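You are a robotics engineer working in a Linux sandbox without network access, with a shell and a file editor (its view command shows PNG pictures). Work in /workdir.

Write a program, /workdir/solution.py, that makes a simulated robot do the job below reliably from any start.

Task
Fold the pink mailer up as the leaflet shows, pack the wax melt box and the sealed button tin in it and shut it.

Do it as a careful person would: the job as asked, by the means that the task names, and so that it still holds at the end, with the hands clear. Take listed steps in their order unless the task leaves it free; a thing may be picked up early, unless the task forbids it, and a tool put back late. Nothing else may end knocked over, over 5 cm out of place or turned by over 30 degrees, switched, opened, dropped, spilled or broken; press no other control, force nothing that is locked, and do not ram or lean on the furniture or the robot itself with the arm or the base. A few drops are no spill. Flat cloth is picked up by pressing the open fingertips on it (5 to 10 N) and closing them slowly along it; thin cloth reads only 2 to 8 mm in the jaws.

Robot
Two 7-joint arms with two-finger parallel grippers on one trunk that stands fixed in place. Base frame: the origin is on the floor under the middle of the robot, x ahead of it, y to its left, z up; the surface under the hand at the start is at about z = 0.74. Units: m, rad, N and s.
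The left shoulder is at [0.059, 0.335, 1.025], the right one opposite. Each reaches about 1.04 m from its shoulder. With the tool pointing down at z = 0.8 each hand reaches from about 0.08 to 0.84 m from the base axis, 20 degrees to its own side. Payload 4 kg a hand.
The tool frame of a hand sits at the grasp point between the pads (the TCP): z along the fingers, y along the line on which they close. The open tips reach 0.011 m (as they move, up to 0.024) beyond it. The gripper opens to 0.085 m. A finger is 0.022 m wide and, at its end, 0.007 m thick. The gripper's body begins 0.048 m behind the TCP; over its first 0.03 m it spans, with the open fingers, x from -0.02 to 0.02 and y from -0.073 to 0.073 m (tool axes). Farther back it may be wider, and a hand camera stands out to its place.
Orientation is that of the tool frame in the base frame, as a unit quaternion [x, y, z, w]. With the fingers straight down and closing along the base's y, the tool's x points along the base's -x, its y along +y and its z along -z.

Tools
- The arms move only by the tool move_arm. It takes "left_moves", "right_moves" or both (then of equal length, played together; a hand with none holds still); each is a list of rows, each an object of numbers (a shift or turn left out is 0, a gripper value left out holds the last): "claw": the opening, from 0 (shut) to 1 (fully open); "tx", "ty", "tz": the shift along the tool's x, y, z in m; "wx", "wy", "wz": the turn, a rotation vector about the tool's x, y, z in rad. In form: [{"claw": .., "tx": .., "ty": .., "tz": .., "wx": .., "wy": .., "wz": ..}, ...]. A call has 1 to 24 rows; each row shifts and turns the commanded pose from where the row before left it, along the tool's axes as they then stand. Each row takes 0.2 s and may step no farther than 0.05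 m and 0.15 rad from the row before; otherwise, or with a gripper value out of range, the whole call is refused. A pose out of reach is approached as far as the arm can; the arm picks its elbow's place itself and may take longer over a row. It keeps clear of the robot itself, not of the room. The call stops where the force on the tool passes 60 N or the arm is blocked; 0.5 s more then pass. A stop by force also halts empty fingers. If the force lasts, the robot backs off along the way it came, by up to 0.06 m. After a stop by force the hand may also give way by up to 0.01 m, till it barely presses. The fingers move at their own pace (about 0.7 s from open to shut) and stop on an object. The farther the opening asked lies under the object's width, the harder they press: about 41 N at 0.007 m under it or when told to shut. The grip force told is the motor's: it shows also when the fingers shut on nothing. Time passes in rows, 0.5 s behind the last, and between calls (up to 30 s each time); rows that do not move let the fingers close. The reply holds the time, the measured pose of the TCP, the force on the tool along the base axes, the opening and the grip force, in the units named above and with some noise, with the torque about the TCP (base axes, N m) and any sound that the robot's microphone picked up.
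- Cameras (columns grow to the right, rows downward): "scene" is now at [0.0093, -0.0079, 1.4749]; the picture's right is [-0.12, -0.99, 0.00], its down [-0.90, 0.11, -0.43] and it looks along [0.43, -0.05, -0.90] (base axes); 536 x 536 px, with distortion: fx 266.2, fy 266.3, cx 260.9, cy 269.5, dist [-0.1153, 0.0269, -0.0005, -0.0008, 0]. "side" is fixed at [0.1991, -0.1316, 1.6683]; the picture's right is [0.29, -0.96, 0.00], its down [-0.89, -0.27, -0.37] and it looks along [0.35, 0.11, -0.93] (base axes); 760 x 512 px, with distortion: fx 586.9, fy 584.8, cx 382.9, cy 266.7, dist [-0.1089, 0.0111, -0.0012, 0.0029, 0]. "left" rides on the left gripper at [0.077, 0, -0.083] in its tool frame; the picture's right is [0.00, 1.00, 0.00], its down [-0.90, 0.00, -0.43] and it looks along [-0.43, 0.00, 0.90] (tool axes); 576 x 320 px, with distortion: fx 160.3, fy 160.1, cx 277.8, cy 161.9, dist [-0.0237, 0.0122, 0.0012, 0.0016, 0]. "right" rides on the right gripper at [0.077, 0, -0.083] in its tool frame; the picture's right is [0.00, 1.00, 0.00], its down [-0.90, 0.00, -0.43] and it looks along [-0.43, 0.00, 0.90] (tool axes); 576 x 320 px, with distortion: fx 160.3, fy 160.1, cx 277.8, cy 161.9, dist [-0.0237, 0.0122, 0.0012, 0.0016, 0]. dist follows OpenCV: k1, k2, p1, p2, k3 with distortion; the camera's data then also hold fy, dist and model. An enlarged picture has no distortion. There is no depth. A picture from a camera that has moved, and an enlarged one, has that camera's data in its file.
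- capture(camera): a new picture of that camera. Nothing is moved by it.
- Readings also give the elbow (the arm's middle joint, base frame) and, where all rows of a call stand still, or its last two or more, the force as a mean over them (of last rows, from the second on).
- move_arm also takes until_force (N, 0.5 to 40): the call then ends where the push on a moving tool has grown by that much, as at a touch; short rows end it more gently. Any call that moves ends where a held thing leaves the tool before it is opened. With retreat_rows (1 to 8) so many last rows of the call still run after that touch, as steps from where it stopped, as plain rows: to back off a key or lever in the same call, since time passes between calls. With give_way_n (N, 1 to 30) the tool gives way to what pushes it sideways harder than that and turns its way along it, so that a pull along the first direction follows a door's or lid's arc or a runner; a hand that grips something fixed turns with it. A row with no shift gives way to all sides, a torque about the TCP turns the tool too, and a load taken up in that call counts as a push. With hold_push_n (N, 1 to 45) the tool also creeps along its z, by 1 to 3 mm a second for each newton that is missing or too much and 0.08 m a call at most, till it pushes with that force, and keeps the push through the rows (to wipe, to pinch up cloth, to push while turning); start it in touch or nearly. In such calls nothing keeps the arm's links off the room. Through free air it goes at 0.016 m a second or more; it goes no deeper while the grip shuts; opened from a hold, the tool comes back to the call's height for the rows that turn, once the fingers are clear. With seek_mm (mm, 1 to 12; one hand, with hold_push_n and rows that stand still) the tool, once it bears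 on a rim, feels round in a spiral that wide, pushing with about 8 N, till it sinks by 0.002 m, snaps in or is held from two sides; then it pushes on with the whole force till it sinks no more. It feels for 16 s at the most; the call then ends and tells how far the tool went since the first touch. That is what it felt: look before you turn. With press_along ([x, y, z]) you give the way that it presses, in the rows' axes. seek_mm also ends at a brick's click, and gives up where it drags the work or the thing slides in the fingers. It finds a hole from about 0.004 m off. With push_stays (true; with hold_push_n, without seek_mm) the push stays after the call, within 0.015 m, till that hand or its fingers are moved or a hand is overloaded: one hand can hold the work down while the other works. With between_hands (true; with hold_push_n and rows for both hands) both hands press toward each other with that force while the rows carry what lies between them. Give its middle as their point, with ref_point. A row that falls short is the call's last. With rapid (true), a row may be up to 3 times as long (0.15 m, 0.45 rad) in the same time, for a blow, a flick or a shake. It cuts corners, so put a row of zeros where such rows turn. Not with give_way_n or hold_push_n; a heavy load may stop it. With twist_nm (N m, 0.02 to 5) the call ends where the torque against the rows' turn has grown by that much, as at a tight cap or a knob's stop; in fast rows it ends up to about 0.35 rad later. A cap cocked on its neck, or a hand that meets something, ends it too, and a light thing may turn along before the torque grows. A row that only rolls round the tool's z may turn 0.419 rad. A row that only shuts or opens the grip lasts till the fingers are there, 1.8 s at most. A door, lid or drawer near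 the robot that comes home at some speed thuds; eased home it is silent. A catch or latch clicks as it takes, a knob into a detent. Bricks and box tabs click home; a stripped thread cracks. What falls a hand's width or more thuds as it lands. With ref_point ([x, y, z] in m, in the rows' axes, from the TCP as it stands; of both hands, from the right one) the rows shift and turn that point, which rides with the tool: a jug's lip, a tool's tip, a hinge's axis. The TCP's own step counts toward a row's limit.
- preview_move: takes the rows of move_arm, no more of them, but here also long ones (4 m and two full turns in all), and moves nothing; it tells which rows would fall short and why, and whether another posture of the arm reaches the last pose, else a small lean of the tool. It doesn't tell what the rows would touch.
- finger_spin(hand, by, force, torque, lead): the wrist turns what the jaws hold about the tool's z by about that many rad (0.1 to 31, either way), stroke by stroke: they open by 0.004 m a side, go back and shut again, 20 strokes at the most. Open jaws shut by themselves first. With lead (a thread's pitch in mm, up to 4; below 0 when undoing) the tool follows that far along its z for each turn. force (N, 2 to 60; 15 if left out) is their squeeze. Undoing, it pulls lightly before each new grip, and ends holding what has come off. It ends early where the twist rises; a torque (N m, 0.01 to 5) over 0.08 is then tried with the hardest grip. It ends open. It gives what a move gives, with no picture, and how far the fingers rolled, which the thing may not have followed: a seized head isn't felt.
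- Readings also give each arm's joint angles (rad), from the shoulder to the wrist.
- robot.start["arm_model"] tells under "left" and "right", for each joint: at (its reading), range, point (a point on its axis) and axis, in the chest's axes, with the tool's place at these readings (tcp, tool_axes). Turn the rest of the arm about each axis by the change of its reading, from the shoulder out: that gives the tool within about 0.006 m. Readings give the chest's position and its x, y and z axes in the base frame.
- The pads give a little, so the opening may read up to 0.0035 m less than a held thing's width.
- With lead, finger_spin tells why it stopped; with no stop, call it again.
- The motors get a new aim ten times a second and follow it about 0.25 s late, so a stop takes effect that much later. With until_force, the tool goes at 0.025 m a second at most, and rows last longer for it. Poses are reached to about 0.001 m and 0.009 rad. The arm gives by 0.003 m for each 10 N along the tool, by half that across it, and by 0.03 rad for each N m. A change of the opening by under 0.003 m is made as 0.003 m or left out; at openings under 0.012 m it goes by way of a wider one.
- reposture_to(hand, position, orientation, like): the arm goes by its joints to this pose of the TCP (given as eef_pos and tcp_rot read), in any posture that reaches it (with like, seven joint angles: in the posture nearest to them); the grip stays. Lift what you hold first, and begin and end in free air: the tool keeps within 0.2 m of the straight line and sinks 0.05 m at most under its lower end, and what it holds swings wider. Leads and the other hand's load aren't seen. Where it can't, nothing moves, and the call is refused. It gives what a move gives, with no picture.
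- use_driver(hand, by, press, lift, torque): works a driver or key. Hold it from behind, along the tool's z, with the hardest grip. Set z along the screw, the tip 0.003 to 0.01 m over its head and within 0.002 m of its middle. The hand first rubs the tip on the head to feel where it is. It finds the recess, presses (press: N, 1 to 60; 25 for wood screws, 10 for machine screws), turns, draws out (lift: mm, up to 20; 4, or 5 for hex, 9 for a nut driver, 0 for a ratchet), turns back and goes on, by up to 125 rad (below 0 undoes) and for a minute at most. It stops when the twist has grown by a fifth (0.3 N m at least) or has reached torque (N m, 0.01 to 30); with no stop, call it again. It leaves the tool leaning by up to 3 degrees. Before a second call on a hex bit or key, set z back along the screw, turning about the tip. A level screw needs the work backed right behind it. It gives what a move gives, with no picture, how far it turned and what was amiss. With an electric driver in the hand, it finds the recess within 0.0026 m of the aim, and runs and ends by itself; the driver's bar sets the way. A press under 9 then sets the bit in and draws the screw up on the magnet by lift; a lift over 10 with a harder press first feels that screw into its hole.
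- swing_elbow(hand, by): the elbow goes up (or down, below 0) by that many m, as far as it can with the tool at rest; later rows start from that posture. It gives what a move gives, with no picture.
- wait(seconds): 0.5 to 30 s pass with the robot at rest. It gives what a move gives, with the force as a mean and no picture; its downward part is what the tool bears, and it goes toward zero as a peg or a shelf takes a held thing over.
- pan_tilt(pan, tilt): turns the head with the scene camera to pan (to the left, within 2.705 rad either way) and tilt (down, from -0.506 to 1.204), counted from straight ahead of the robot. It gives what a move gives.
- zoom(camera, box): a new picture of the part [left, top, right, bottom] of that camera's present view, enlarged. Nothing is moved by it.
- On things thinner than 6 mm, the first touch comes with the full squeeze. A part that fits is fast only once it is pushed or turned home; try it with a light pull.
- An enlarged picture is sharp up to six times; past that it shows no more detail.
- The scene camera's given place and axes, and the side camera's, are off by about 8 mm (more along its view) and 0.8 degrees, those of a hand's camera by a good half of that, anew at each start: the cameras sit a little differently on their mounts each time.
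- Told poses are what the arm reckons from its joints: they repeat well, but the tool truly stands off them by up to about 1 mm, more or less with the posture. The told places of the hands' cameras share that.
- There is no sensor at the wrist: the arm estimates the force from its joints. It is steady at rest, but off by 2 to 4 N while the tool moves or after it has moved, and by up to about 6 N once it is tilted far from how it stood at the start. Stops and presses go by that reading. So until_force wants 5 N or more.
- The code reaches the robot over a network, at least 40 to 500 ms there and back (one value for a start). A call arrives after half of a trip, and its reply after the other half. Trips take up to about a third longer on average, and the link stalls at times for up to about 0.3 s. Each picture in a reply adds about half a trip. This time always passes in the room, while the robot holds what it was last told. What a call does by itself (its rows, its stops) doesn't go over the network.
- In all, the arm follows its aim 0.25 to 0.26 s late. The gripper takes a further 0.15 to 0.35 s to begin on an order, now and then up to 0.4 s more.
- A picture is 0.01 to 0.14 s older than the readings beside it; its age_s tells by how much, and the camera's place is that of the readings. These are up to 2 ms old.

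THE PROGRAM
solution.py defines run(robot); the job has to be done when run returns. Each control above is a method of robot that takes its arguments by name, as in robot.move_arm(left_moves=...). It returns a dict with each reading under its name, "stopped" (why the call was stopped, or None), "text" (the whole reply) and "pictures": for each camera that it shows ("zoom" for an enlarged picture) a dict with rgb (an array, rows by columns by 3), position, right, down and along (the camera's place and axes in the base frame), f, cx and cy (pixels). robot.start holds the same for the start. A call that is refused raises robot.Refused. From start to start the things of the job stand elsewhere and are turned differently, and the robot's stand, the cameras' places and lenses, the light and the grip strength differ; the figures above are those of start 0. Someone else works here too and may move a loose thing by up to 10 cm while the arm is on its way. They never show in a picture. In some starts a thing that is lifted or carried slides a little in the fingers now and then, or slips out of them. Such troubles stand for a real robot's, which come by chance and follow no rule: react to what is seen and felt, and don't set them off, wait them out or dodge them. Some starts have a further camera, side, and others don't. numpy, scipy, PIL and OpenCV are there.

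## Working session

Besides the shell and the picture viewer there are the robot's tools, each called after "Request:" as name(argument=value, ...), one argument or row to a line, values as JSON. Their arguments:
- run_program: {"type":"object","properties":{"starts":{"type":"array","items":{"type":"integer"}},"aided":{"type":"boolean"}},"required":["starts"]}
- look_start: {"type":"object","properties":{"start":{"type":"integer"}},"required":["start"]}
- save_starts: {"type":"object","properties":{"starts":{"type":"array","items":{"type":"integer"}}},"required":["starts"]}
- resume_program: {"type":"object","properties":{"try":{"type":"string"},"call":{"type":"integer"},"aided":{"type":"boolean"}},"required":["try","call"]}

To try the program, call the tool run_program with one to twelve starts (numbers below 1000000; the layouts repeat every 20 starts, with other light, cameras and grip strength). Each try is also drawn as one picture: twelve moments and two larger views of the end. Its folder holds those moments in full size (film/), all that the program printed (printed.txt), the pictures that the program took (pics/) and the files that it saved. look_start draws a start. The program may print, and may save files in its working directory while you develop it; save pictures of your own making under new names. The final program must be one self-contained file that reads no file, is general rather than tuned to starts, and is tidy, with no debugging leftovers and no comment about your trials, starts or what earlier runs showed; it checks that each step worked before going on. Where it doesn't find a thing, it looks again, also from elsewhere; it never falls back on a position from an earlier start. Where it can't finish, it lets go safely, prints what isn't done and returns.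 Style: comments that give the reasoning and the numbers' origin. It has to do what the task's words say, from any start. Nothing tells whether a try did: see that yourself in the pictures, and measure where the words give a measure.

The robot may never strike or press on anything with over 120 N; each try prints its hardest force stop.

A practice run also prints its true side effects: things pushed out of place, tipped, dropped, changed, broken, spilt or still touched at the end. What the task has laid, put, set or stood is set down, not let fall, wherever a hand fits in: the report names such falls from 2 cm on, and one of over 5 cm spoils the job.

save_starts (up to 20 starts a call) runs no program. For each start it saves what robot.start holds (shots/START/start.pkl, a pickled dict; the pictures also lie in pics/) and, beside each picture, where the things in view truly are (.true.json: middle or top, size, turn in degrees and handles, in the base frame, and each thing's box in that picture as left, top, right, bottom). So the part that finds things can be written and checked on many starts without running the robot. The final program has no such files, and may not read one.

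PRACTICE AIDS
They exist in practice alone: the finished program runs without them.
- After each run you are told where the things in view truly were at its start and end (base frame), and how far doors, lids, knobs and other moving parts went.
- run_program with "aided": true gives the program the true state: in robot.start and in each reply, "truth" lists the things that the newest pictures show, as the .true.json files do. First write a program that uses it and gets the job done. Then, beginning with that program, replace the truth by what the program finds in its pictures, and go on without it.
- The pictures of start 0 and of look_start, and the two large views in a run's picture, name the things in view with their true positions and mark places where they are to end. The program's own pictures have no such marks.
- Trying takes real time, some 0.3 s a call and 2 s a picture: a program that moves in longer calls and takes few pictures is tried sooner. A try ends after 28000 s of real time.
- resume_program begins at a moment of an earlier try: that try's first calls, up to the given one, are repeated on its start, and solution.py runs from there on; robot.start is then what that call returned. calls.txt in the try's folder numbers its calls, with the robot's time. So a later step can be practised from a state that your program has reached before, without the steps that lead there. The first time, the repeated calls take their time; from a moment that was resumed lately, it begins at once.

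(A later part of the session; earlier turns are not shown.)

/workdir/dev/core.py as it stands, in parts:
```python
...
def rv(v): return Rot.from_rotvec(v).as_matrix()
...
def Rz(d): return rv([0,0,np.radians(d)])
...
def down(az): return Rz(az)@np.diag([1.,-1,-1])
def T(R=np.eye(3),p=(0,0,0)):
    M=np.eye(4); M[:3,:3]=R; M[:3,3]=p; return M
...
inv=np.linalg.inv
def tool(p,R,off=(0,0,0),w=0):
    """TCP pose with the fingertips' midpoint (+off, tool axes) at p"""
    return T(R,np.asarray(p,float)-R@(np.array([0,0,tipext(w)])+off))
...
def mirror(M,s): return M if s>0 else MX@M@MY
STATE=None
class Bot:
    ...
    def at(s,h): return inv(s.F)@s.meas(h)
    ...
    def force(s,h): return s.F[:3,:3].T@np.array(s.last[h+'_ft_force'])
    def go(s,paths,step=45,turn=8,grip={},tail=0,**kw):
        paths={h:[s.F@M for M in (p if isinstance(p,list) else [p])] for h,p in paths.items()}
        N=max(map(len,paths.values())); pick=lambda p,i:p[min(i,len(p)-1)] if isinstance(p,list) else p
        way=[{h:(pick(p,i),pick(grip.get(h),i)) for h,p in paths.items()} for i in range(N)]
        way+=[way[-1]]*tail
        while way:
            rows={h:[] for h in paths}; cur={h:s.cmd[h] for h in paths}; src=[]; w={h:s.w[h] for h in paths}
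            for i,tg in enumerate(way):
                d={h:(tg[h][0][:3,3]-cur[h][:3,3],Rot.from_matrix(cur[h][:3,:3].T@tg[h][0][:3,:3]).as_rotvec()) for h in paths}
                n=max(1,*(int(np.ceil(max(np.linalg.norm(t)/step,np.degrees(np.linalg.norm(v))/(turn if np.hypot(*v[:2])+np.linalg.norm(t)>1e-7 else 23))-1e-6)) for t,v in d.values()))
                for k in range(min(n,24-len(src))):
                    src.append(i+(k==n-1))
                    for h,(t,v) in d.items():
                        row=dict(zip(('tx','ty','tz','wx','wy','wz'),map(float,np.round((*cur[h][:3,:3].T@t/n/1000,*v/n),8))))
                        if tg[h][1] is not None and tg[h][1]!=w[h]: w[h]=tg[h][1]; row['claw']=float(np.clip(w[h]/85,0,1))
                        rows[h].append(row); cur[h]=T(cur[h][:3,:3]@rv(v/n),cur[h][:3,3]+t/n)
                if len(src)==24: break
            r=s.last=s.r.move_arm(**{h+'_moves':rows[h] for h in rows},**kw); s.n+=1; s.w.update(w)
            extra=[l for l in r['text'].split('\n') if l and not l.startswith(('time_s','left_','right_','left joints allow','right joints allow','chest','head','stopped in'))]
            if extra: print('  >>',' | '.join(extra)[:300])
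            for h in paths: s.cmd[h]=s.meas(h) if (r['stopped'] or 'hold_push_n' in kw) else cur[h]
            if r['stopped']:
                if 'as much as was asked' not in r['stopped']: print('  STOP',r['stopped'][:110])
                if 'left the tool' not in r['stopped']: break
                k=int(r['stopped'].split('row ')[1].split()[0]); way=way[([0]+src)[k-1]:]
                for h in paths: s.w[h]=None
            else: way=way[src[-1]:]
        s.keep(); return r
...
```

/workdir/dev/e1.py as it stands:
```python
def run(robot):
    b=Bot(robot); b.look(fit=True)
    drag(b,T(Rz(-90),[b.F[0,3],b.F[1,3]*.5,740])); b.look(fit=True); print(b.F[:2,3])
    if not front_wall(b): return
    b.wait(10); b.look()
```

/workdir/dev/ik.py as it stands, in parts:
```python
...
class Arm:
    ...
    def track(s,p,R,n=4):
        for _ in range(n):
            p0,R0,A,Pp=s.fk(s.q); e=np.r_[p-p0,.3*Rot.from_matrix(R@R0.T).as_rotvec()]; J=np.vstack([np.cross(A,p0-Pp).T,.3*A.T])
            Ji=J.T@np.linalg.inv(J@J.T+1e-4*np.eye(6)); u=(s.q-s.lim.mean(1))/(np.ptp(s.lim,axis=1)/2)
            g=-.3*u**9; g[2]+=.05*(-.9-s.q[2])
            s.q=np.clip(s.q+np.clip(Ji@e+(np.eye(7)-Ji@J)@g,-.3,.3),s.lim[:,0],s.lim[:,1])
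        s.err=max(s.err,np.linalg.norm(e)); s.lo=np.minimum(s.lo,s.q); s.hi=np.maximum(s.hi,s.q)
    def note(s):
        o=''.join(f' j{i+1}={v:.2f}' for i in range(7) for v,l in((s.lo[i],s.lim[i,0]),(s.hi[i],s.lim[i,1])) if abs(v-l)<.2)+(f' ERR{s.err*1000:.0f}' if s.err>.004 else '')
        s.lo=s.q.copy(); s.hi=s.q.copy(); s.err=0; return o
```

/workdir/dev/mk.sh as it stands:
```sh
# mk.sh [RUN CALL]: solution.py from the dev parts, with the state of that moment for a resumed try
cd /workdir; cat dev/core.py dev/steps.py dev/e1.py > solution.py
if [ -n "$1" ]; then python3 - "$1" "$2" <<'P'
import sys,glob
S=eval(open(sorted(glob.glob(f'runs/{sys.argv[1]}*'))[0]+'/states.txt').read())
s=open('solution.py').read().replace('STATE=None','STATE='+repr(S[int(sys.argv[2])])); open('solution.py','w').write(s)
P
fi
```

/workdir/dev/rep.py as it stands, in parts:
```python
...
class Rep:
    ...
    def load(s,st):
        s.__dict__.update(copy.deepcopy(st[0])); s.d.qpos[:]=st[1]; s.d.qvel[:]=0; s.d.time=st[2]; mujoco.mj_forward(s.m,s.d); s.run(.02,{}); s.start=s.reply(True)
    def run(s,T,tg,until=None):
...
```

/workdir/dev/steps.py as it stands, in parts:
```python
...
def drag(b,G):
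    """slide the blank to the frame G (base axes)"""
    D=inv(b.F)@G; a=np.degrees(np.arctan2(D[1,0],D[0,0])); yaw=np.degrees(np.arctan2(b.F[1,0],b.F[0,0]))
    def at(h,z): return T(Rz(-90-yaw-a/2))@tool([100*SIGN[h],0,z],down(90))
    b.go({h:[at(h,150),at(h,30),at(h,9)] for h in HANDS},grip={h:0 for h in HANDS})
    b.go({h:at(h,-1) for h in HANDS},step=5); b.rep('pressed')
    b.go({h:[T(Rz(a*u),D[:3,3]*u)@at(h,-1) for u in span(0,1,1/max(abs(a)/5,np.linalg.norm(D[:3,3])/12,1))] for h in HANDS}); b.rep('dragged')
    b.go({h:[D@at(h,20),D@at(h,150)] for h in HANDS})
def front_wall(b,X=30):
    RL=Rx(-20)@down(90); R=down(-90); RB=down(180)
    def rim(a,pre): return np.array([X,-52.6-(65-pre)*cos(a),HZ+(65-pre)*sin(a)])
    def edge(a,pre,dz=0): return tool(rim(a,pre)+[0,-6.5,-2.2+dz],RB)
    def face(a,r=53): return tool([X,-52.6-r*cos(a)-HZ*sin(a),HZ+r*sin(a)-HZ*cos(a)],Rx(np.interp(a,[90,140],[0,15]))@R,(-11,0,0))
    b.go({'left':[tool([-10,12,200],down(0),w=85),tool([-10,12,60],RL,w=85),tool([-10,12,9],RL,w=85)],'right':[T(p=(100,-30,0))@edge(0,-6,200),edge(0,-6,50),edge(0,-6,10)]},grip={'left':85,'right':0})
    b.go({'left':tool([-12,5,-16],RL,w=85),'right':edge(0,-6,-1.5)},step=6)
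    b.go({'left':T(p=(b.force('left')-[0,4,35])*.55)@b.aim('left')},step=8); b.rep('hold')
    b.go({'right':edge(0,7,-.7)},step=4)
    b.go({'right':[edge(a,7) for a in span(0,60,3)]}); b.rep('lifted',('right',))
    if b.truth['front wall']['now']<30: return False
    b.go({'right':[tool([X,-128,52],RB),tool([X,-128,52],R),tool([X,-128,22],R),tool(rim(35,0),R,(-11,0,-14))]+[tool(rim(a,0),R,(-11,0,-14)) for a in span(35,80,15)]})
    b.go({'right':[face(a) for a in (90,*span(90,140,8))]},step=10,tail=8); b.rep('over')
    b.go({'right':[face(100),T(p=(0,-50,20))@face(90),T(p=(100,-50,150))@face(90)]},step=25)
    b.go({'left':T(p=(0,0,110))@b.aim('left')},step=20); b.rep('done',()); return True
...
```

```bash
cd /workdir; python3 - <<'E'
s=open('dev/core.py').read()
i=s.index("                d={h:(tg[h][0]"); j=s.index("                if len(src)==24: break")
s=s[:i]+'''                A={h:chart(cur[h],h) for h in paths}; D={h:chart(tg[h][0],h)-A[h] for h in paths}
                n=max(1,*(int(np.ceil(max(np.linalg.norm(d[:3])/step,(np.hypot(*d[3:5])+abs(d[5]))/turn)-1e-6)) for d in D.values()))
                for k in range(min(n,24-len(src))):
                    src.append(i+(k==n-1))
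                    for h in paths:
                        M=unchart(A[h]+D[h]*(k+1)/n); E=inv(cur[h])@M; cur[h]=M
                        row=dict(zip(('tx','ty','tz','wx','wy','wz'),map(float,np.round((*E[:3,3]/1000,*Rot.from_matrix(E[:3,:3]).as_rotvec()),8))))
                        if tg[h][1] is not None and tg[h][1]!=w[h]: w[h]=tg[h][1]; row['claw']=float(np.clip(w[h]/85,0,1))
                        rows[h].append(row)
'''+s[j:]
s=s.replace("STATE=None",'''def chart(M,h):
    z=M[:3,2]; v=np.array([z[1],-z[0],0]); v*=np.arctan2(np.hypot(*v[:2]),-z[2])/max(np.hypot(*v[:2]),1e-9); R=rv(-v)@M[:3,:3]
    lo=135 if h=='left' else -135
    return np.array([*M[:3,3],*np.degrees(v[:2]),(np.degrees(np.arctan2(R[1,0],R[0,0]))-lo)%360+lo])
def unchart(c): return T(rv(np.radians([c[3],c[4],0]))@down(c[5]),c[:3])
STATE=None''')
s=s.replace("step=45,turn=8,","step=45,turn=8.4,")
open('dev/core.py','w').write(s)
s=open('dev/steps.py').read()
s=s.replace("tool([100*SIGN[h],0,z],down(90))","tool([100*SIGN[h],0,z],down(-90))").replace("def at(h,z): return T(Rz(-90-yaw-a/2))@tool([100*SIGN[h],0,z],down(-90))","def at(h,z): return tool(Rz(-90-yaw-a/2)@[100*SIGN[h],0,z],down(-180-yaw))")
s=s.replace("[T(Rz(a*u),D[:3,3]*u)@at(h,-1) for u","[mv(T(Rz(a*u),D[:3,3]*u),at(h,-1)) for u").replace("[D@at(h,20),D@at(h,150)]","[mv(D,at(h,20)),mv(D,at(h,150))]").replace("    b.go({h:[at(h,150)","    def mv(D,M): return T(M[:3,:3],(D@M)[:3,3])\n    b.go({h:[at(h,150)")
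s=s.replace("if b.truth['front wall']['now']<30","if b.truth.get('front wall',{}).get('now',90)<30")
open('dev/steps.py','w').write(s)
E
cat > dev/t0.py <<'E'
import sys; sys.path.insert(0,'dev')
from rep import Rep
for f in('core','steps','e1'): exec(open(f'dev/{f}.py').read())
r=Rep(**eval('dict(%s)'%','.join(['y=15,keep=.61']+sys.argv[1:]))); r.pics=False; run(r)
E
python3 dev/t0.py 'yaw=-60,xy=(.53,-.12),mu_t=.45' | cut -c1-200;  python3 dev/t0.py 'yaw=-105,xy=(.43,.05),mu_t=.45' | grep -E "j[0-9]=|ERR"
```

```text
[3 4s] pressed l: tip[-96.6  25.9   2.2] e[-0.  -0.   3.2] F[-0.  -0.   6.1] w0.0 r: tip[ 96.6 -25.9   2.2] e[0.  0.  3.2] F[0.  0.  6.1] w0.0
    C: L.apad-base 2, L.apad-Louter 3, L.bpad-base 1, L.bpad-Louter 3, R.apad-base 1, R.apad-Router 3, R.bpad-base 2, R.bpad-Router 3, tin-Rinner 0
    A:  | base [ 530.  -120.   741.3] [-60.   0.  -0.]
[4 5s] dragged l: tip[-122.5   99.9    2.2] e[ 0.1 -0.8  3.2] F[ 0.3 -1.5  6.1] w0.0 r: tip[ 19.5 -40.4   2.2] e[0.7 0.3 3.2] F[1.4 0.6 6.1] w0.0
    C: L.apad-base 8, L.apad-Lbackear 9, L.apad-Louter 21, L.bpad-base 10, L.bpad-Lbackear 9, L.bpad-Louter 22, R.apad-base 27, R.apad-front 1, R.apad-Router 5, R.bpad-base 30, R.bpad-front 2, R.bpad-
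    A:  | base [530.5 -72.9 741.3] [-77.5  -0.    0. ]
[530.5 -72.9]
[10 14s] hold l: tip[-10.3  10.9   6.4] e[-0.1  1.9 18.2] F[-0.1  3.6 34.6] w86.6 r: tip[  30.  -130.1   -0.5] e[-0.   0.   1.9] F[-0.   0.   3.6] w0.0
    C: L.apad-base 22, L.bpad-base 23, R.apad-table 2, R.bpad-table 2
    A:  | base [530.5 -72.9 741.3] [-77.5   0.   -0. ]
[12 20s] lifted r: tip[ 30.  -92.9  54. ] e[ 0.  -4.7  4.6] F[ 0.1 -8.9  8.8] w0.0
    C: L.apad-base 18, L.bpad-base 17, R.apad-front 1, R.apad-table 6, R.bpad-front 11, R.bpad-table 16
    A: front 56/26 | base [530.6 -72.9 741.3] [-77.5   0.   -0. ]
[14 27s] over l: tip[-10.3  10.    6.4] e[-0.  1. 18.] F[-0.1  1.8 34.2] w87.2 r: tip[ 30. -26.  38.] e[-0.  -2.5  4.4] F[-0.  -4.8  8.3] w0.0
    C: base-Lfrontear 46, base-Rfrontear 46, Lfrontear-Louter 7, L.apad-base 17, L.bpad-base 17, Rfrontear-Router 7, R.afol-front 19, R.apad-front 17, R.bfol-front 19, R.bpad-front 17, tin-Rinner 1
    A: front 134/79, Lfrontear -10/0, Rfrontear -10/0 | base [530.6 -72.9 741.3] [-77.5   0.   -0. ]
[16 31s] done
    C: base-Lfrontear 40, base-Rfrontear 40, Lfrontear-Louter 5, L.apad-base 26, L.bpad-base 20, Rfrontear-Router 5, R.apad-front 4, R.bpad-front 5, tin-Rinner 0
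    A: front 79/79 | base [530.6 -72.9 741.3] [-77.5  -0.    0. ]
```

```bash
cd /workdir; python3 - <<'E'
s=open('dev/steps.py').read()
s=s.replace("tool(Rz(-90-yaw-a/2)@[100*SIGN[h],0,z],down(-180-yaw))","tool([190*SIGN[h],0,z],down(-90-45*SIGN[h]))").replace("def mv(D,M): return T(M[:3,:3],(D@M)[:3,3])","def mv(D,M): return D@M")
open('dev/steps.py','w').write(s)
E
python3 dev/t0.py 'yaw=-60,xy=(.53,-.12),mu_t=.45' | cut -c1-200 | head -7;  python3 dev/t0.py 'yaw=-105,xy=(.43,.05),mu_t=.45' | grep -E "j[0-9]=|ERR"; sh dev/mk.sh
```

```text
[3 4s] pressed l: tip[-190.     0.     2.2] e[0.  0.  3.2] F[0. 0. 6.] w0.0 r: tip[190.    0.   18.8] e[-0.   0.2 19.8] F[-0.   0.3 37.6] w0.0
    C: L.apad-Linner 4, L.bpad-Linner 4, R.apad-tin 22, R.bpad-tin 19, tin-Rinner 40
    A:  | base [ 530.  -120.   741.4] [-60.  -0.   0.]
[4 5s] dragged l: tip[-216.4  124.8    2.2] e[ 0.1 -0.2  3.2] F[ 0.1 -0.4  6.1] w0.0 r: tip[116.8 -62.8  18.8] e[ 4.2  2.2 19.8] F[ 7.8  4.2 37.6] w0.0
    C: L.apad-Linner 14, L.bpad-Linner 15, R.apad-tin 29, R.bpad-tin 29, tin-Rinner 53, tin-Rtop 12
    A:  | base [516.5 -69.9 741.4] [-81.8  -0.    0. ]
[515.9 -69.2]
```

Request:
run_program(
  starts=[3,6,14],
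  aided=true,
)

```text
start 3: the program ran to its end; ended at 19 s after 15 calls; force stops 0; side effects: none; picture: runs/027_start3/film.png
truly, at the start (base frame, m): pink mailer middle [0.534, -0.122, 0.741], turned -59.0 degrees; wax melt box middle [0.531, 0.214, 0.748], turned -172.0 degrees; pink mailer inside top [0.537, -0.12, 0.743], turned -59.0 degrees; sealed button tin middle [0.631, -0.386, 0.748], turned 19.0 degrees; pink mailer right front ear middle [0.52, -0.262, 0.741], turned to -0.0 degrees (shut 90.0, open 0.0); pink mailer right inner wall middle [0.635, -0.291, 0.741], turned to 0.0 degrees (shut 90.0, open 0.0); pink mailer right wall top middle [0.617, -0.261, 0.741], turned to 0.0 degrees (shut 90.0, open 0.0); pink mailer right outer wall middle [0.599, -0.23, 0.741], turned to -0.0 degrees (shut 90.0, open 0.0); pink mailer left inner wall middle [0.432, 0.047, 0.741], turned to 0.0 degrees (shut 90.0, open 0.0); pink mailer left back ear middle [0.547, 0.018, 0.741], turned to 0.0 degrees (shut 90.0, open 0.0); pink mailer left lid wing middle [0.623, 0.055, 0.741], turned to 0.0 degrees (shut 90.0, open 0.0); brass v letter middle [0.64, -0.577, 0.754], turned -90.0 degrees; pink mailer left wall top middle [0.45, 0.017, 0.741], turned to 0.0 degrees (shut 90.0, open 0.0); pink mailer left outer wall middle [0.469, -0.014, 0.741], turned to -0.0 degrees (shut 90.0, open 0.0); pink mailer front wall middle [0.461, -0.166, 0.741], turned to 0.0 degrees (shut 90.0, open 0.0); corrugated card layer middle [0.479, 0.362, 0.754], turned -90.0 degrees
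truly, at the end (base frame, m): pink mailer middle [0.526, -0.071, 0.742], turned -83.0 degrees; wax melt box middle [0.531, 0.214, 0.748], turned -172.0 degrees; pink mailer inside top [0.53, -0.07, 0.743], turned -83.0 degrees; sealed button tin middle [0.631, -0.386, 0.748], turned 19.0 degrees; pink mailer left wall top middle [0.507, 0.09, 0.742], turned to -0.0 degrees (shut 90.0, open 0.0); pink mailer left inner wall middle [0.502, 0.125, 0.742], turned to 0.0 degrees (shut 90.0, open 0.0); pink mailer left outer wall middle [0.511, 0.054, 0.742], turned to -0.0 degrees (shut 90.0, open 0.0); pink mailer left back ear middle [0.595, 0.051, 0.742], turned to 0.0 degrees (shut 90.0, open 0.0); pink mailer left front ear middle [0.429, 0.032, 0.742], turned to 0.0 degrees (shut 90.0, open 0.0); pink mailer right wall top middle [0.545, -0.232, 0.742], turned to -0.0 degrees (shut 90.0, open 0.0); pink mailer right inner wall middle [0.549, -0.267, 0.741], turned to 0.0 degrees (shut 90.0, open 0.0); pink mailer right outer wall middle [0.541, -0.196, 0.742], turned to 0.0 degrees (shut 90.0, open 0.0); pink mailer right front ear middle [0.456, -0.193, 0.742], turned to 0.0 degrees (shut 90.0, open 0.0); pink mailer left lid wing middle [0.68, 0.054, 0.742], turned to 0.0 degrees (shut 90.0, open 0.0); pink mailer right back ear middle [0.622, -0.173, 0.742], turned to 0.0 degrees (shut 90.0, open 0.0); pink mailer back wall middle [0.61, -0.061, 0.742], turned to -0.0 degrees (shut 90.0, open 0.0)
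truly, parts that move: pink mailer right front ear turns from 90 (shut) to 0 (open) degrees: -0 at the start, -0 to -0 on the way, 0 at the end; pink mailer right inner wall turns from 90 (shut) to 0 (open) degrees: 0 at the start, 0 to 0 on the way, 0 at the end; pink mailer right wall top turns from 90 (shut) to 0 (open) degrees: 0 at the start, 0 to 0 on the way, -0 at the end; pink mailer right outer wall turns from 90 (shut) to 0 (open) degrees: -0 at the start, -0 to -0 on the way, 0 at the end; pink mailer left inner wall turns from 90 (shut) to 0 (open) degrees: 0 at the start, 0 to 0 on the way, 0 at the end; pink mailer left back ear turns from 90 (shut) to 0 (open) degrees: 0 at the start, 0 to 0 on the way, 0 at the end; pink mailer left lid wing turns from 90 (shut) to 0 (open) degrees: 0 at the start, 0 to 0 on the way, 0 at the end; pink mailer left wall top turns from 90 (shut) to 0 (open) degrees: 0 at the start, 0 to 0 on the way, -0 at the end
   mailer [-0.   0.2  1. ] -59.0 0 {}
[3 5s] pressed l: tip[-190.6    0.3    2.3] e[-0.7  0.2  3.3] F[-4.  -0.1  5.1] w0.0 r: tip[189.2   0.3   2.7] e[-0.8  0.3  3.7] F[-0.5 -1.4  6. ] w0.0
   mailer [-0.   0.2  2. ] -59.0 0 {}
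[5 7s] dragged l: tip[-214.7  128.5    2.4] e[ 0.5 -0.6  3.4] F[-0.8 -1.   2.1] w0.0 r: tip[111.9 -65.2   3.2] e[1.2 1.  4.2] F[ 2.6 -0.3  6.5] w0.0
   mailer [-47.9  19.5   2. ] -83.0 0 {}
   mailer [0.2 0.1 2. ] -83.0 0 {}
[525.9 -70.8]
  >> right hand out of reach, approached as far as the arm can: row 1 (row 1: joint 6, 7 at its end (1 is at the shoulder); short by 0.011 m and 0.052 rad)
[11 15s] hold l: tip[-165.2   26.1  123.3] e[-153.1   19.7  159.3] F[ 1.4 -1.1 -1.1] w85.2 r: tip[176.7 -24.3 141.6] e[146.7 105.8 143.9] F[ 0.2 -0.1  0.3] w0.0
   mailer [0.2 0.1 2. ] -83.0 0 {}
  >> right hand out of reach, approached as far as the arm can: row 3 (row 3: joint 6, 7 at its end (1 is at the shoulder); short by 0.006 m and 0.0 rad)
  >> right hand out of reach, approached as far as the arm can: row 7 (row 7: joint 6, 7 at its end (1 is at the shoulder); short by 0.005 m and 0.0 rad)
[14 19s] lifted r: tip[174.2 -21.2 160.6] e[144.3  66.7 111.2] F[ 1.2  0.6 -0.8] w0.0
   mailer [0.2 0.1 2. ] -83.0 0 {}

start 6: the program ran to its end; ended at 46 s after 23 calls; force stops 0; side effects: none; picture: runs/027_start6/film.png
truly, at the start (base frame, m): pink mailer middle [0.438, 0.03, 0.741], turned -75.0 degrees; wax melt box middle [0.508, 0.25, 0.748], turned -140.0 degrees; pink mailer inside top [0.442, 0.031, 0.743], turned -75.0 degrees; sealed button tin middle [0.485, -0.26, 0.748], turned 30.0 degrees; blue daisy blotter middle [0.512, 0.412, 0.754], turned -90.0 degrees; corrugated card layer middle [0.595, 0.412, 0.754], turned -90.0 degrees; ribbed drying rack middle [0.471, 0.412, 0.746], turned -90.0 degrees; pink mailer left lid wing middle [0.572, 0.176, 0.741], turned to 0.0 degrees (shut 90.0, open 0.0); corrugated card layer middle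 [0.429, 0.412, 0.754], turned -90.0 degrees; pink mailer left back ear middle [0.489, 0.161, 0.741], turned to 0.0 degrees (shut 90.0, open 0.0); pink mailer left inner wall middle [0.386, 0.22, 0.741], turned to 0.0 degrees (shut 90.0, open 0.0); pink mailer left wall top middle [0.395, 0.186, 0.741], turned to 0.0 degrees (shut 90.0, open 0.0); pink mailer left outer wall middle [0.405, 0.152, 0.741], turned to -0.0 degrees (shut 90.0, open 0.0); pink viola blotter middle [0.346, 0.412, 0.754], turned -90.0 degrees; pink mailer right inner wall middle [0.489, -0.16, 0.741], turned to 0.0 degrees (shut 90.0, open 0.0); pink mailer lid middle [0.6, 0.074, 0.741], turned to -0.0 degrees (shut 90.0, open 0.0)
truly, at the end (base frame, m): pink mailer middle [0.433, 0.021, 0.742], turned -87.0 degrees; wax melt box middle [0.514, 0.251, 0.748], turned -137.0 degrees; pink mailer inside top [0.437, 0.021, 0.743], turned -87.0 degrees; sealed button tin middle [0.485, -0.26, 0.748], turned 30.0 degrees; pink mailer front wall middle [0.372, 0.017, 0.772], turned to 73.9 degrees (shut 90.0, open 0.0); pink mailer back wall middle [0.518, 0.025, 0.742], turned to 0.0 degrees (shut 90.0, open 0.0); pink mailer left front ear middle [0.365, 0.13, 0.771], turned to -1.0 degrees (shut 90.0, open 0.0); pink mailer left outer wall middle [0.426, 0.146, 0.742], turned to 0.0 degrees (shut 90.0, open 0.0); pink mailer left back ear middle [0.51, 0.138, 0.742], turned to 0.0 degrees (shut 90.0, open 0.0); pink mailer right front ear middle [0.378, -0.096, 0.771], turned to -1.0 degrees (shut 90.0, open 0.0); pink mailer right outer wall middle [0.44, -0.105, 0.742], turned to 0.0 degrees (shut 90.0, open 0.0); pink mailer right back ear middle [0.523, -0.088, 0.742], turned to 0.0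 degrees (shut 90.0, open 0.0); pink mailer left wall top middle [0.424, 0.182, 0.742], turned to -0.1 degrees (shut 90.0, open 0.0); pink mailer lid middle [0.601, 0.03, 0.742], turned to -0.0 degrees (shut 90.0, open 0.0); pink mailer right wall top middle [0.442, -0.141, 0.742], turned to -0.0 degrees (shut 90.0, open 0.0); pink mailer left lid wing middle [0.595, 0.136, 0.742], turned to 0.0 degrees (shut 90.0, open 0.0)
truly, parts that move: pink mailer left lid wing turns from 90 (shut) to 0 (open) degrees: 0 at the start, 0 to 0 on the way, 0 at the end; pink mailer left back ear turns from 90 (shut) to 0 (open) degrees: 0 at the start, 0 to 0 on the way, 0 at the end; pink mailer left inner wall turns from 90 (shut) to 0 (open) degrees: 0 at the start, 0 to 0.1 on the way, 0.1 at the end; pink mailer left wall top turns from 90 (shut) to 0 (open) degrees: 0 at the start, -0.1 to 0 on the way, -0.1 at the end; pink mailer left outer wall turns from 90 (shut) to 0 (open) degrees: -0 at the start, -0 to -0 on the way, 0 at the end; pink mailer right inner wall turns from 90 (shut) to 0 (open) degrees: 0 at the start, 0 to 0.1 on the way, 0 at the end; pink mailer lid turns from 90 (shut) to 0 (open) degrees: -0 at the start, -0 to -0 on the way, -0 at the end; pink mailer right wall top turns from 90 (shut) to 0 (open) degrees: 0 at the start, -0.1 to 0 on the way, -0 at the end
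   mailer [0.3 0.2 1. ] -75.0 0 {}
[3 4s] pressed l: tip[-190.2   -0.3    2.5] e[-0.1 -0.2  3.5] F[-1.3 -1.8 10.8] w0.0 r: tip[190.4  -0.3   2.1] e[ 0.4 -0.2  3.1] F[ 1.2 -2.3 10.2] w0.0
   mailer [0.3 0.2 2. ] -75.0 0 {}
[5 6s] dragged l: tip[-169.8   44.1    2.6] e[-0.8 -1.5  3.6] F[-2.5 -4.5 10.7] w0.0 r: tip[196.7 -50.3   2.4] e[-1.2  3.   3.4] F[1.8 5.2 5.9] w0.0
   mailer [11.2 -1.7  2. ] -87.0 0 {}
   mailer [-0.3  0.4  2. ] -87.0 0 {}
[438.6  18.7]
[11 15s] hold l: tip[-10.2  11.5   5.6] e[ 4.2  8.8 19.3] F[-0.4  4.1 34. ] w85.6 r: tip[  30.5 -130.3   -0.4] e[ 0.4 -0.3  1.9] F[1.3 0.3 4.6] w0.0
   mailer [-0.3  0.4  1. ] -87.0 0 {}
[14 21s] lifted r: tip[ 29.8 -95.8  51.4] e[-0.3 -7.5  2. ] F[ -0.3 -10.3   7.2] w0.0
   mailer [-0.3  0.4  1. ] -87.0 0 {'front wall': 53.2}
[17 29s] over l: tip[-10.3  11.6   5.6] e[ 4.1  8.8 19.3] F[-0.6  4.1 33.8] w85.6 r: tip[ 30.2 -25.6  35.2] e[ 0.2 -2.1  1.6] F[ 1.5 -4.3  5.3] w0.0
   mailer [-0.3  0.4  1. ] -87.0 0 {'front wall': 136.8, 'L front ear': -4.2, 'R front ear': -4.2}
[20 35s] done
   mailer [-2.6 -5.4  2. ] -87.0 0 {'front wall': 73.9}
   mailer [-2.6 -5.4  2. ] -87.0 0 {'front wall': 73.9}

start 14: the program ran to its end; ended at 48 s after 23 calls; force stops 0; side effects: none; picture: runs/027_start14/film.png
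truly, at the start (base frame, m): pink mailer middle [0.467, 0.028, 0.741], turned -98.0 degrees; wax melt box middle [0.659, 0.204, 0.748], turned 14.0 degrees; pink mailer inside top [0.471, 0.027, 0.743], turned -98.0 degrees; sealed button tin middle [0.675, -0.217, 0.748], turned 119.0 degrees; pink mailer right inner wall middle [0.442, -0.168, 0.741], turned to 0.0 degrees (shut 90.0, open 0.0); pink mailer right wall top middle [0.446, -0.133, 0.741], turned to 0.0 degrees (shut 90.0, open 0.0); pink mailer left inner wall middle [0.493, 0.223, 0.741], turned to 0.0 degrees (shut 90.0, open 0.0); pink mailer right outer wall middle [0.451, -0.097, 0.741], turned to -0.0 degrees (shut 90.0, open 0.0); pink mailer left wall top middle [0.489, 0.188, 0.741], turned to 0.0 degrees (shut 90.0, open 0.0); pink mailer right back ear middle [0.535, -0.096, 0.741], turned to 0.0 degrees (shut 90.0, open 0.0); corrugated card layer middle [0.479, 0.412, 0.754], turned -90.0 degrees; pink mailer left outer wall middle [0.484, 0.152, 0.741], turned to -0.0 degrees (shut 90.0, open 0.0); pink viola blotter middle [0.396, 0.412, 0.754], turned -90.0 degrees; pink mailer left front ear middle [0.399, 0.151, 0.741], turned to -0.0 degrees (shut 90.0, open 0.0); ribbed drying rack middle [0.521, 0.412, 0.746], turned -90.0 degrees; pink mailer right lid wing middle [0.62, -0.1, 0.741], turned to 0.0 degrees (shut 90.0, open 0.0)
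truly, at the end (base frame, m): pink mailer middle [0.463, 0.017, 0.742], turned -92.0 degrees; wax melt box middle [0.659, 0.204, 0.748], turned 14.0 degrees; pink mailer inside top [0.467, 0.017, 0.743], turned -92.0 degrees; sealed button tin middle [0.675, -0.217, 0.748], turned 119.0 degrees; pink mailer front wall middle [0.402, 0.019, 0.773], turned to 74.4 degrees (shut 90.0, open 0.0); pink mailer back wall middle [0.548, 0.015, 0.742], turned to -0.0 degrees (shut 90.0, open 0.0); pink mailer left front ear middle [0.405, 0.132, 0.771], turned to -0.9 degrees (shut 90.0, open 0.0); pink mailer left outer wall middle [0.467, 0.143, 0.742], turned to 0.0 degrees (shut 90.0, open 0.0); pink mailer left back ear middle [0.55, 0.128, 0.742], turned to 0.0 degrees (shut 90.0, open 0.0); pink mailer right front ear middle [0.399, -0.094, 0.771], turned to -0.9 degrees (shut 90.0, open 0.0); pink mailer right outer wall middle [0.46, -0.109, 0.742], turned to 0.0 degrees (shut 90.0, open 0.0); pink mailer right back ear middle [0.544, -0.098, 0.742], turned to 0.0 degrees (shut 90.0, open 0.0); pink mailer left wall top middle [0.468, 0.179, 0.742], turned to -0.0 degrees (shut 90.0, open 0.0); pink mailer lid middle [0.632, 0.013, 0.742], turned to -0.0 degrees (shut 90.0, open 0.0); pink mailer right wall top middle [0.459, -0.144, 0.742], turned to -0.1 degrees (shut 90.0, open 0.0); pink mailer left lid wing middle [0.634, 0.119, 0.742], turned to 0.0 degrees (shut 90.0, open 0.0)
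truly, parts that move: pink mailer right inner wall turns from 90 (shut) to 0 (open) degrees: 0 at the start, 0 to 0.1 on the way, 0.1 at the end; pink mailer right wall top turns from 90 (shut) to 0 (open) degrees: 0 at the start, -0.1 to 0 on the way, -0.1 at the end; pink mailer left inner wall turns from 90 (shut) to 0 (open) degrees: 0 at the start, 0 to 0.1 on the way, 0 at the end; pink mailer right outer wall turns from 90 (shut) to 0 (open) degrees: -0 at the start, -0 to -0 on the way, 0 at the end; pink mailer left wall top turns from 90 (shut) to 0 (open) degrees: 0 at the start, -0.1 to 0 on the way, -0 at the end; pink mailer right back ear turns from 90 (shut) to 0 (open) degrees: 0 at the start, 0 to 0 on the way, 0 at the end; pink mailer left outer wall turns from 90 (shut) to 0 (open) degrees: -0 at the start, -0 to -0 on the way, 0 at the end; pink mailer left front ear turns from 90 (shut) to 0 (open) degrees: -0 at the start, -4.3 to -0 on the way, -0.9 at the end
   mailer [-0.4 -0.5  1. ] -98.0 0 {}
[3 4s] pressed l: tip[-190.2    0.     2.5] e[-0.2 -0.   3.5] F[-1.9 -3.3  9.9] w0.0 r: tip[190.1  -0.3   2.4] e[ 0.1 -0.4  3.4] F[-0.6 -1.6 11.4] w0.0
   mailer [-0.4 -0.5  2. ] -98.0 0 {}
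[5 6s] dragged l: tip[-175.9  -20.4    2.5] e[-1.1  2.4  3.5] F[-4.2  4.7  7.5] w0.0 r: tip[199.7  24.7   2.2] e[-2.3 -1.9  3.2] F[-1.3 -4.  11.5] w0.0
   mailer [11.4  2.1  2. ] -92.0 0 {}
   mailer [-0.   0.1  2. ] -91.0 0 {}
[467.9  16. ]
[11 16s] hold l: tip[-10.8  11.5   5.6] e[ 3.8  9.  19.6] F[ 0.1  4.7 30.4] w86.1 r: tip[  29.9 -131.7   -0.5] e[-0.  -1.6  1.8] F[ 0.3 -2.2  8.6] w0.0
   mailer [-0.   0.1  1. ] -91.0 0 {}
[14 23s] lifted r: tip[ 30.4 -95.6  51.3] e[ 0.4 -7.2  1.9] F[  1.9 -10.7   7.7] w0.0
   mailer [-0.   0.1  1. ] -91.0 0 {'front wall': 53.4}
[17 31s] over l: tip[-11.2  11.4   5.5] e[ 3.4  9.  19.5] F[-0.5  4.4 30.6] w86.1 r: tip[ 29.8 -25.4  35.3] e[-0.1 -2.   1.7] F[ 0.  -5.8  5.8] w0.0
   mailer [-0.   0.1  1. ] -91.0 0 {'front wall': 136.9, 'L front ear': -4.3, 'R front ear': -4.3}
[20 37s] done
   mailer [-0.9 -4.9  2. ] -92.0 0 {'front wall': 74.4}
   mailer [-0.9 -4.9  2. ] -92.0 0 {'front wall': 74.4}
```

```bash
cd /workdir; python3 - <<'E'
import pickle,numpy as np
np.set_printoptions(precision=2,suppress=True,linewidth=200)
for s in range(20):
    S=pickle.load(open(f'shots/{s}/start.pkl','rb'))
    print(s,*[f"{np.array(S[h+'_eef_pos'])}{np.array(S[h+'_joint angles'])}" for h in('left','right')])
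print([k for k in S])
E
```

```text
0 [0.43 0.17 1.07][-0.23  0.34 -0.9   1.51  0.27  1.42  2.46] [ 0.49 -0.24  1.01][-0.4   0.48 -0.92  1.54  0.39  1.31  2.58]
1 [0.49 0.23 1.04][-0.45  0.56 -1.15  1.44  0.51  1.46  2.45] [ 0.49 -0.24  1.04][-0.48  0.53 -1.11  1.47  0.47  1.44  2.5 ]
2 [0.49 0.23 1.03][-0.47  0.64 -1.24  1.47  0.6   1.46  2.37] [ 0.44 -0.13  1.05][ 0.02  0.36 -0.65  1.48  0.22  1.37  2.46]
3 [0.52 0.16 1.03][ 0.08  0.5  -0.47  1.31  0.22  1.39  2.6 ] [ 0.54 -0.38  1.  ][ 0.57  0.69  1.24  1.45 -0.65  1.46 -2.47]
4 [0.49 0.34 1.02][ 2.25 -0.72  1.64  1.61  0.72  1.49  2.48] [ 0.44 -0.61  0.98][-0.41  0.45  0.36  1.51 -0.16  1.22 -2.35]
5 [0.45 0.11 1.06][ 0.2   0.37 -0.47  1.4   0.17  1.42  2.47] [ 0.47 -0.27  1.06][-0.68  0.6  -1.4   1.5   0.59  1.53  2.43]
6 [0.55 0.3  0.99][-0.55  0.75 -1.18  1.39  0.69  1.45  2.53] [ 0.49 -0.24  1.07][-0.49  0.54 -1.19  1.39  0.5   1.53  2.48]
7 [0.49 0.24 1.01][-0.28  0.44 -0.73  1.54  0.31  1.28  2.64] [ 0.53 -0.11  1.01][ 0.11  0.59 -0.58  1.24  0.32  1.4   2.48]
8 [0.47 0.28 1.07][-0.56  0.38 -0.99  1.47  0.32  1.46  2.71] [ 0.44 -0.12  1.05][ 0.09  0.38 -0.6   1.46  0.22  1.37  2.44]
9 [0.5  0.21 0.99][-0.21  0.49 -0.71  1.53  0.33  1.25  2.59] [ 0.51 -0.2   1.01][-0.24  0.55 -0.88  1.44  0.42  1.36  2.49]
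10 [0.54 0.32 1.  ][-0.43  0.56 -0.76  1.4   0.39  1.33  2.79] [ 0.5  -0.2   1.05][-0.29  0.54 -0.96  1.37  0.43  1.46  2.49]
11 [0.48 0.25 1.07][-0.24  0.35 -0.62  1.44  0.2   1.42  2.77] [ 0.44 -0.14  1.06][-0.03  0.35 -0.69  1.48  0.22  1.39  2.47]
12 [0.45 0.11 1.07][ 0.17  0.37 -0.5   1.39  0.17  1.43  2.47] [ 0.49 -0.23  0.98][-0.4   0.58 -1.    1.59  0.51  1.25  2.45]
13 [0.53 0.12 0.98][ 0.07  0.61 -0.6   1.34  0.34  1.29  2.47] [ 0.52 -0.36  1.02][-0.74  0.68 -1.27  1.44  0.65  1.48  2.63]
14 [0.47 0.27 1.05][-0.54  0.43 -1.02  1.5   0.37  1.42  2.64] [ 0.49 -0.23  1.03][-0.45  0.57 -1.14  1.46  0.52  1.43  2.44]
15 [0.5  0.21 1.04][-0.2   0.46 -0.73  1.4   0.3   1.4   2.62] [ 0.44 -0.15  1.07][-0.06  0.34 -0.72  1.47  0.22  1.41  2.48]
16 [0.54 0.37 1.  ][ 0.54  0.6   1.08  1.48 -0.53  1.38 -2.58] [ 0.52 -0.15  1.01][ 0.01  0.55 -0.6   1.35  0.31  1.33  2.52]
17 [0.46 0.29 1.06][-0.67  0.45 -1.18  1.51  0.42  1.46  2.62] [ 0.53 -0.14  0.99][ 0.02  0.59 -0.63  1.36  0.35  1.3   2.48]
18 [0.48 0.25 1.03][-0.42  0.46 -0.93  1.52  0.37  1.35  2.61] [ 0.52 -0.16  1.02][-0.05  0.54 -0.68  1.35  0.33  1.37  2.52]
19 [0.51 0.19 1.  ][-0.22  0.58 -0.89  1.45  0.45  1.33  2.45] [ 0.52 -0.16  1.02][-0.04  0.54 -0.67  1.34  0.33  1.38  2.52]
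['stopped', 'text', 'time_s', 'left_eef_pos', 'left_tcp_rot', 'left_ft_force', 'left_torque', 'left_opening', 'left_finger_force', 'left_joint angles', 'left_elbow', 'right_eef_pos', 'right_tcp_rot', 'right_ft_force', 'right_torque', 'right_opening', 'right_finger_force', 'right_joint angles', 'right_elbow', 'chest position', 'chest axes', 'head pan, tilt', 'pictures', 'arm_model']
```

```bash
cd /workdir; python3 - <<'E'
import sys; sys.path.insert(0,'dev')
from ik import *
exec(open('dev/core.py').read())
np.set_printoptions(precision=2)
for h,y in(('left',.15),('right',-.15)):
  for d in(-1,1):
    a=Arm(h); print(h,a.q)
    for az in range(180,180+d*330,d*5):
        a.track(np.array([.43,y,.9]),down(az),n=8)
        if az%45==0: print('  ',az,a.q,a.note())
        if a.err>.01: print('  end',az); break
E
```

```text
left [-0.23  0.34 -0.9   1.51  0.27  1.42  2.46]
   180 [-0.12  0.57 -0.85  1.83  0.51  0.98  2.2 ] 
   135 [-0.33  0.91 -1.42  1.82  0.94  1.3   2.58] 
   90 [-0.28  1.31 -1.87  1.82  1.24  1.78  3.05]  j7=3.05 ERR13
  end 85
left [-0.23  0.34 -0.9   1.51  0.27  1.42  2.46]
   180 [-0.12  0.57 -0.85  1.83  0.51  0.98  2.2 ] 
   225 [-0.1   0.55 -0.81  1.83  0.48  0.97  1.44] 
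   270 [-0.08  0.54 -0.78  1.83  0.46  0.96  0.68] 
   315 [-0.08  0.54 -0.77  1.83  0.45  0.96 -0.1 ] 
   360 [-0.08  0.54 -0.77  1.83  0.45  0.96 -0.88] 
   405 [-0.08  0.54 -0.76  1.83  0.45  0.96 -1.67] 
   450 [ 0.02  0.49 -0.62  1.83  0.35  0.92 -2.36] 
   495 [ 0.5   0.41  0.07  1.85 -0.03  0.88 -2.77] 
right [-0.4   0.48 -0.92  1.54  0.39  1.31  2.58]
   180 [-0.15  0.58 -0.89  1.83  0.54  0.99  2.18] 
   135 [-0.11  0.56 -0.82  1.83  0.48  0.97  1.44] 
   90 [-0.08  0.54 -0.78  1.83  0.46  0.96  0.68] 
   45 [-0.08  0.54 -0.77  1.83  0.45  0.96 -0.1 ] 
   0 [-0.08  0.54 -0.77  1.83  0.45  0.96 -0.88] 
   -45 [-0.08  0.54 -0.76  1.83  0.45  0.96 -1.67] 
   -90 [ 0.02  0.49 -0.62  1.83  0.35  0.92 -2.36] 
   -135 [ 0.5   0.41  0.07  1.85 -0.03  0.88 -2.77] 
right [-0.4   0.48 -0.92  1.54  0.39  1.31  2.58]
   180 [-0.15  0.58 -0.89  1.83  0.54  0.99  2.18] 
   225 [-0.33  0.91 -1.42  1.82  0.94  1.3   2.58] 
   270 [-0.28  1.31 -1.87  1.82  1.24  1.78  3.05]  j7=3.05 ERR13
  end 275
```

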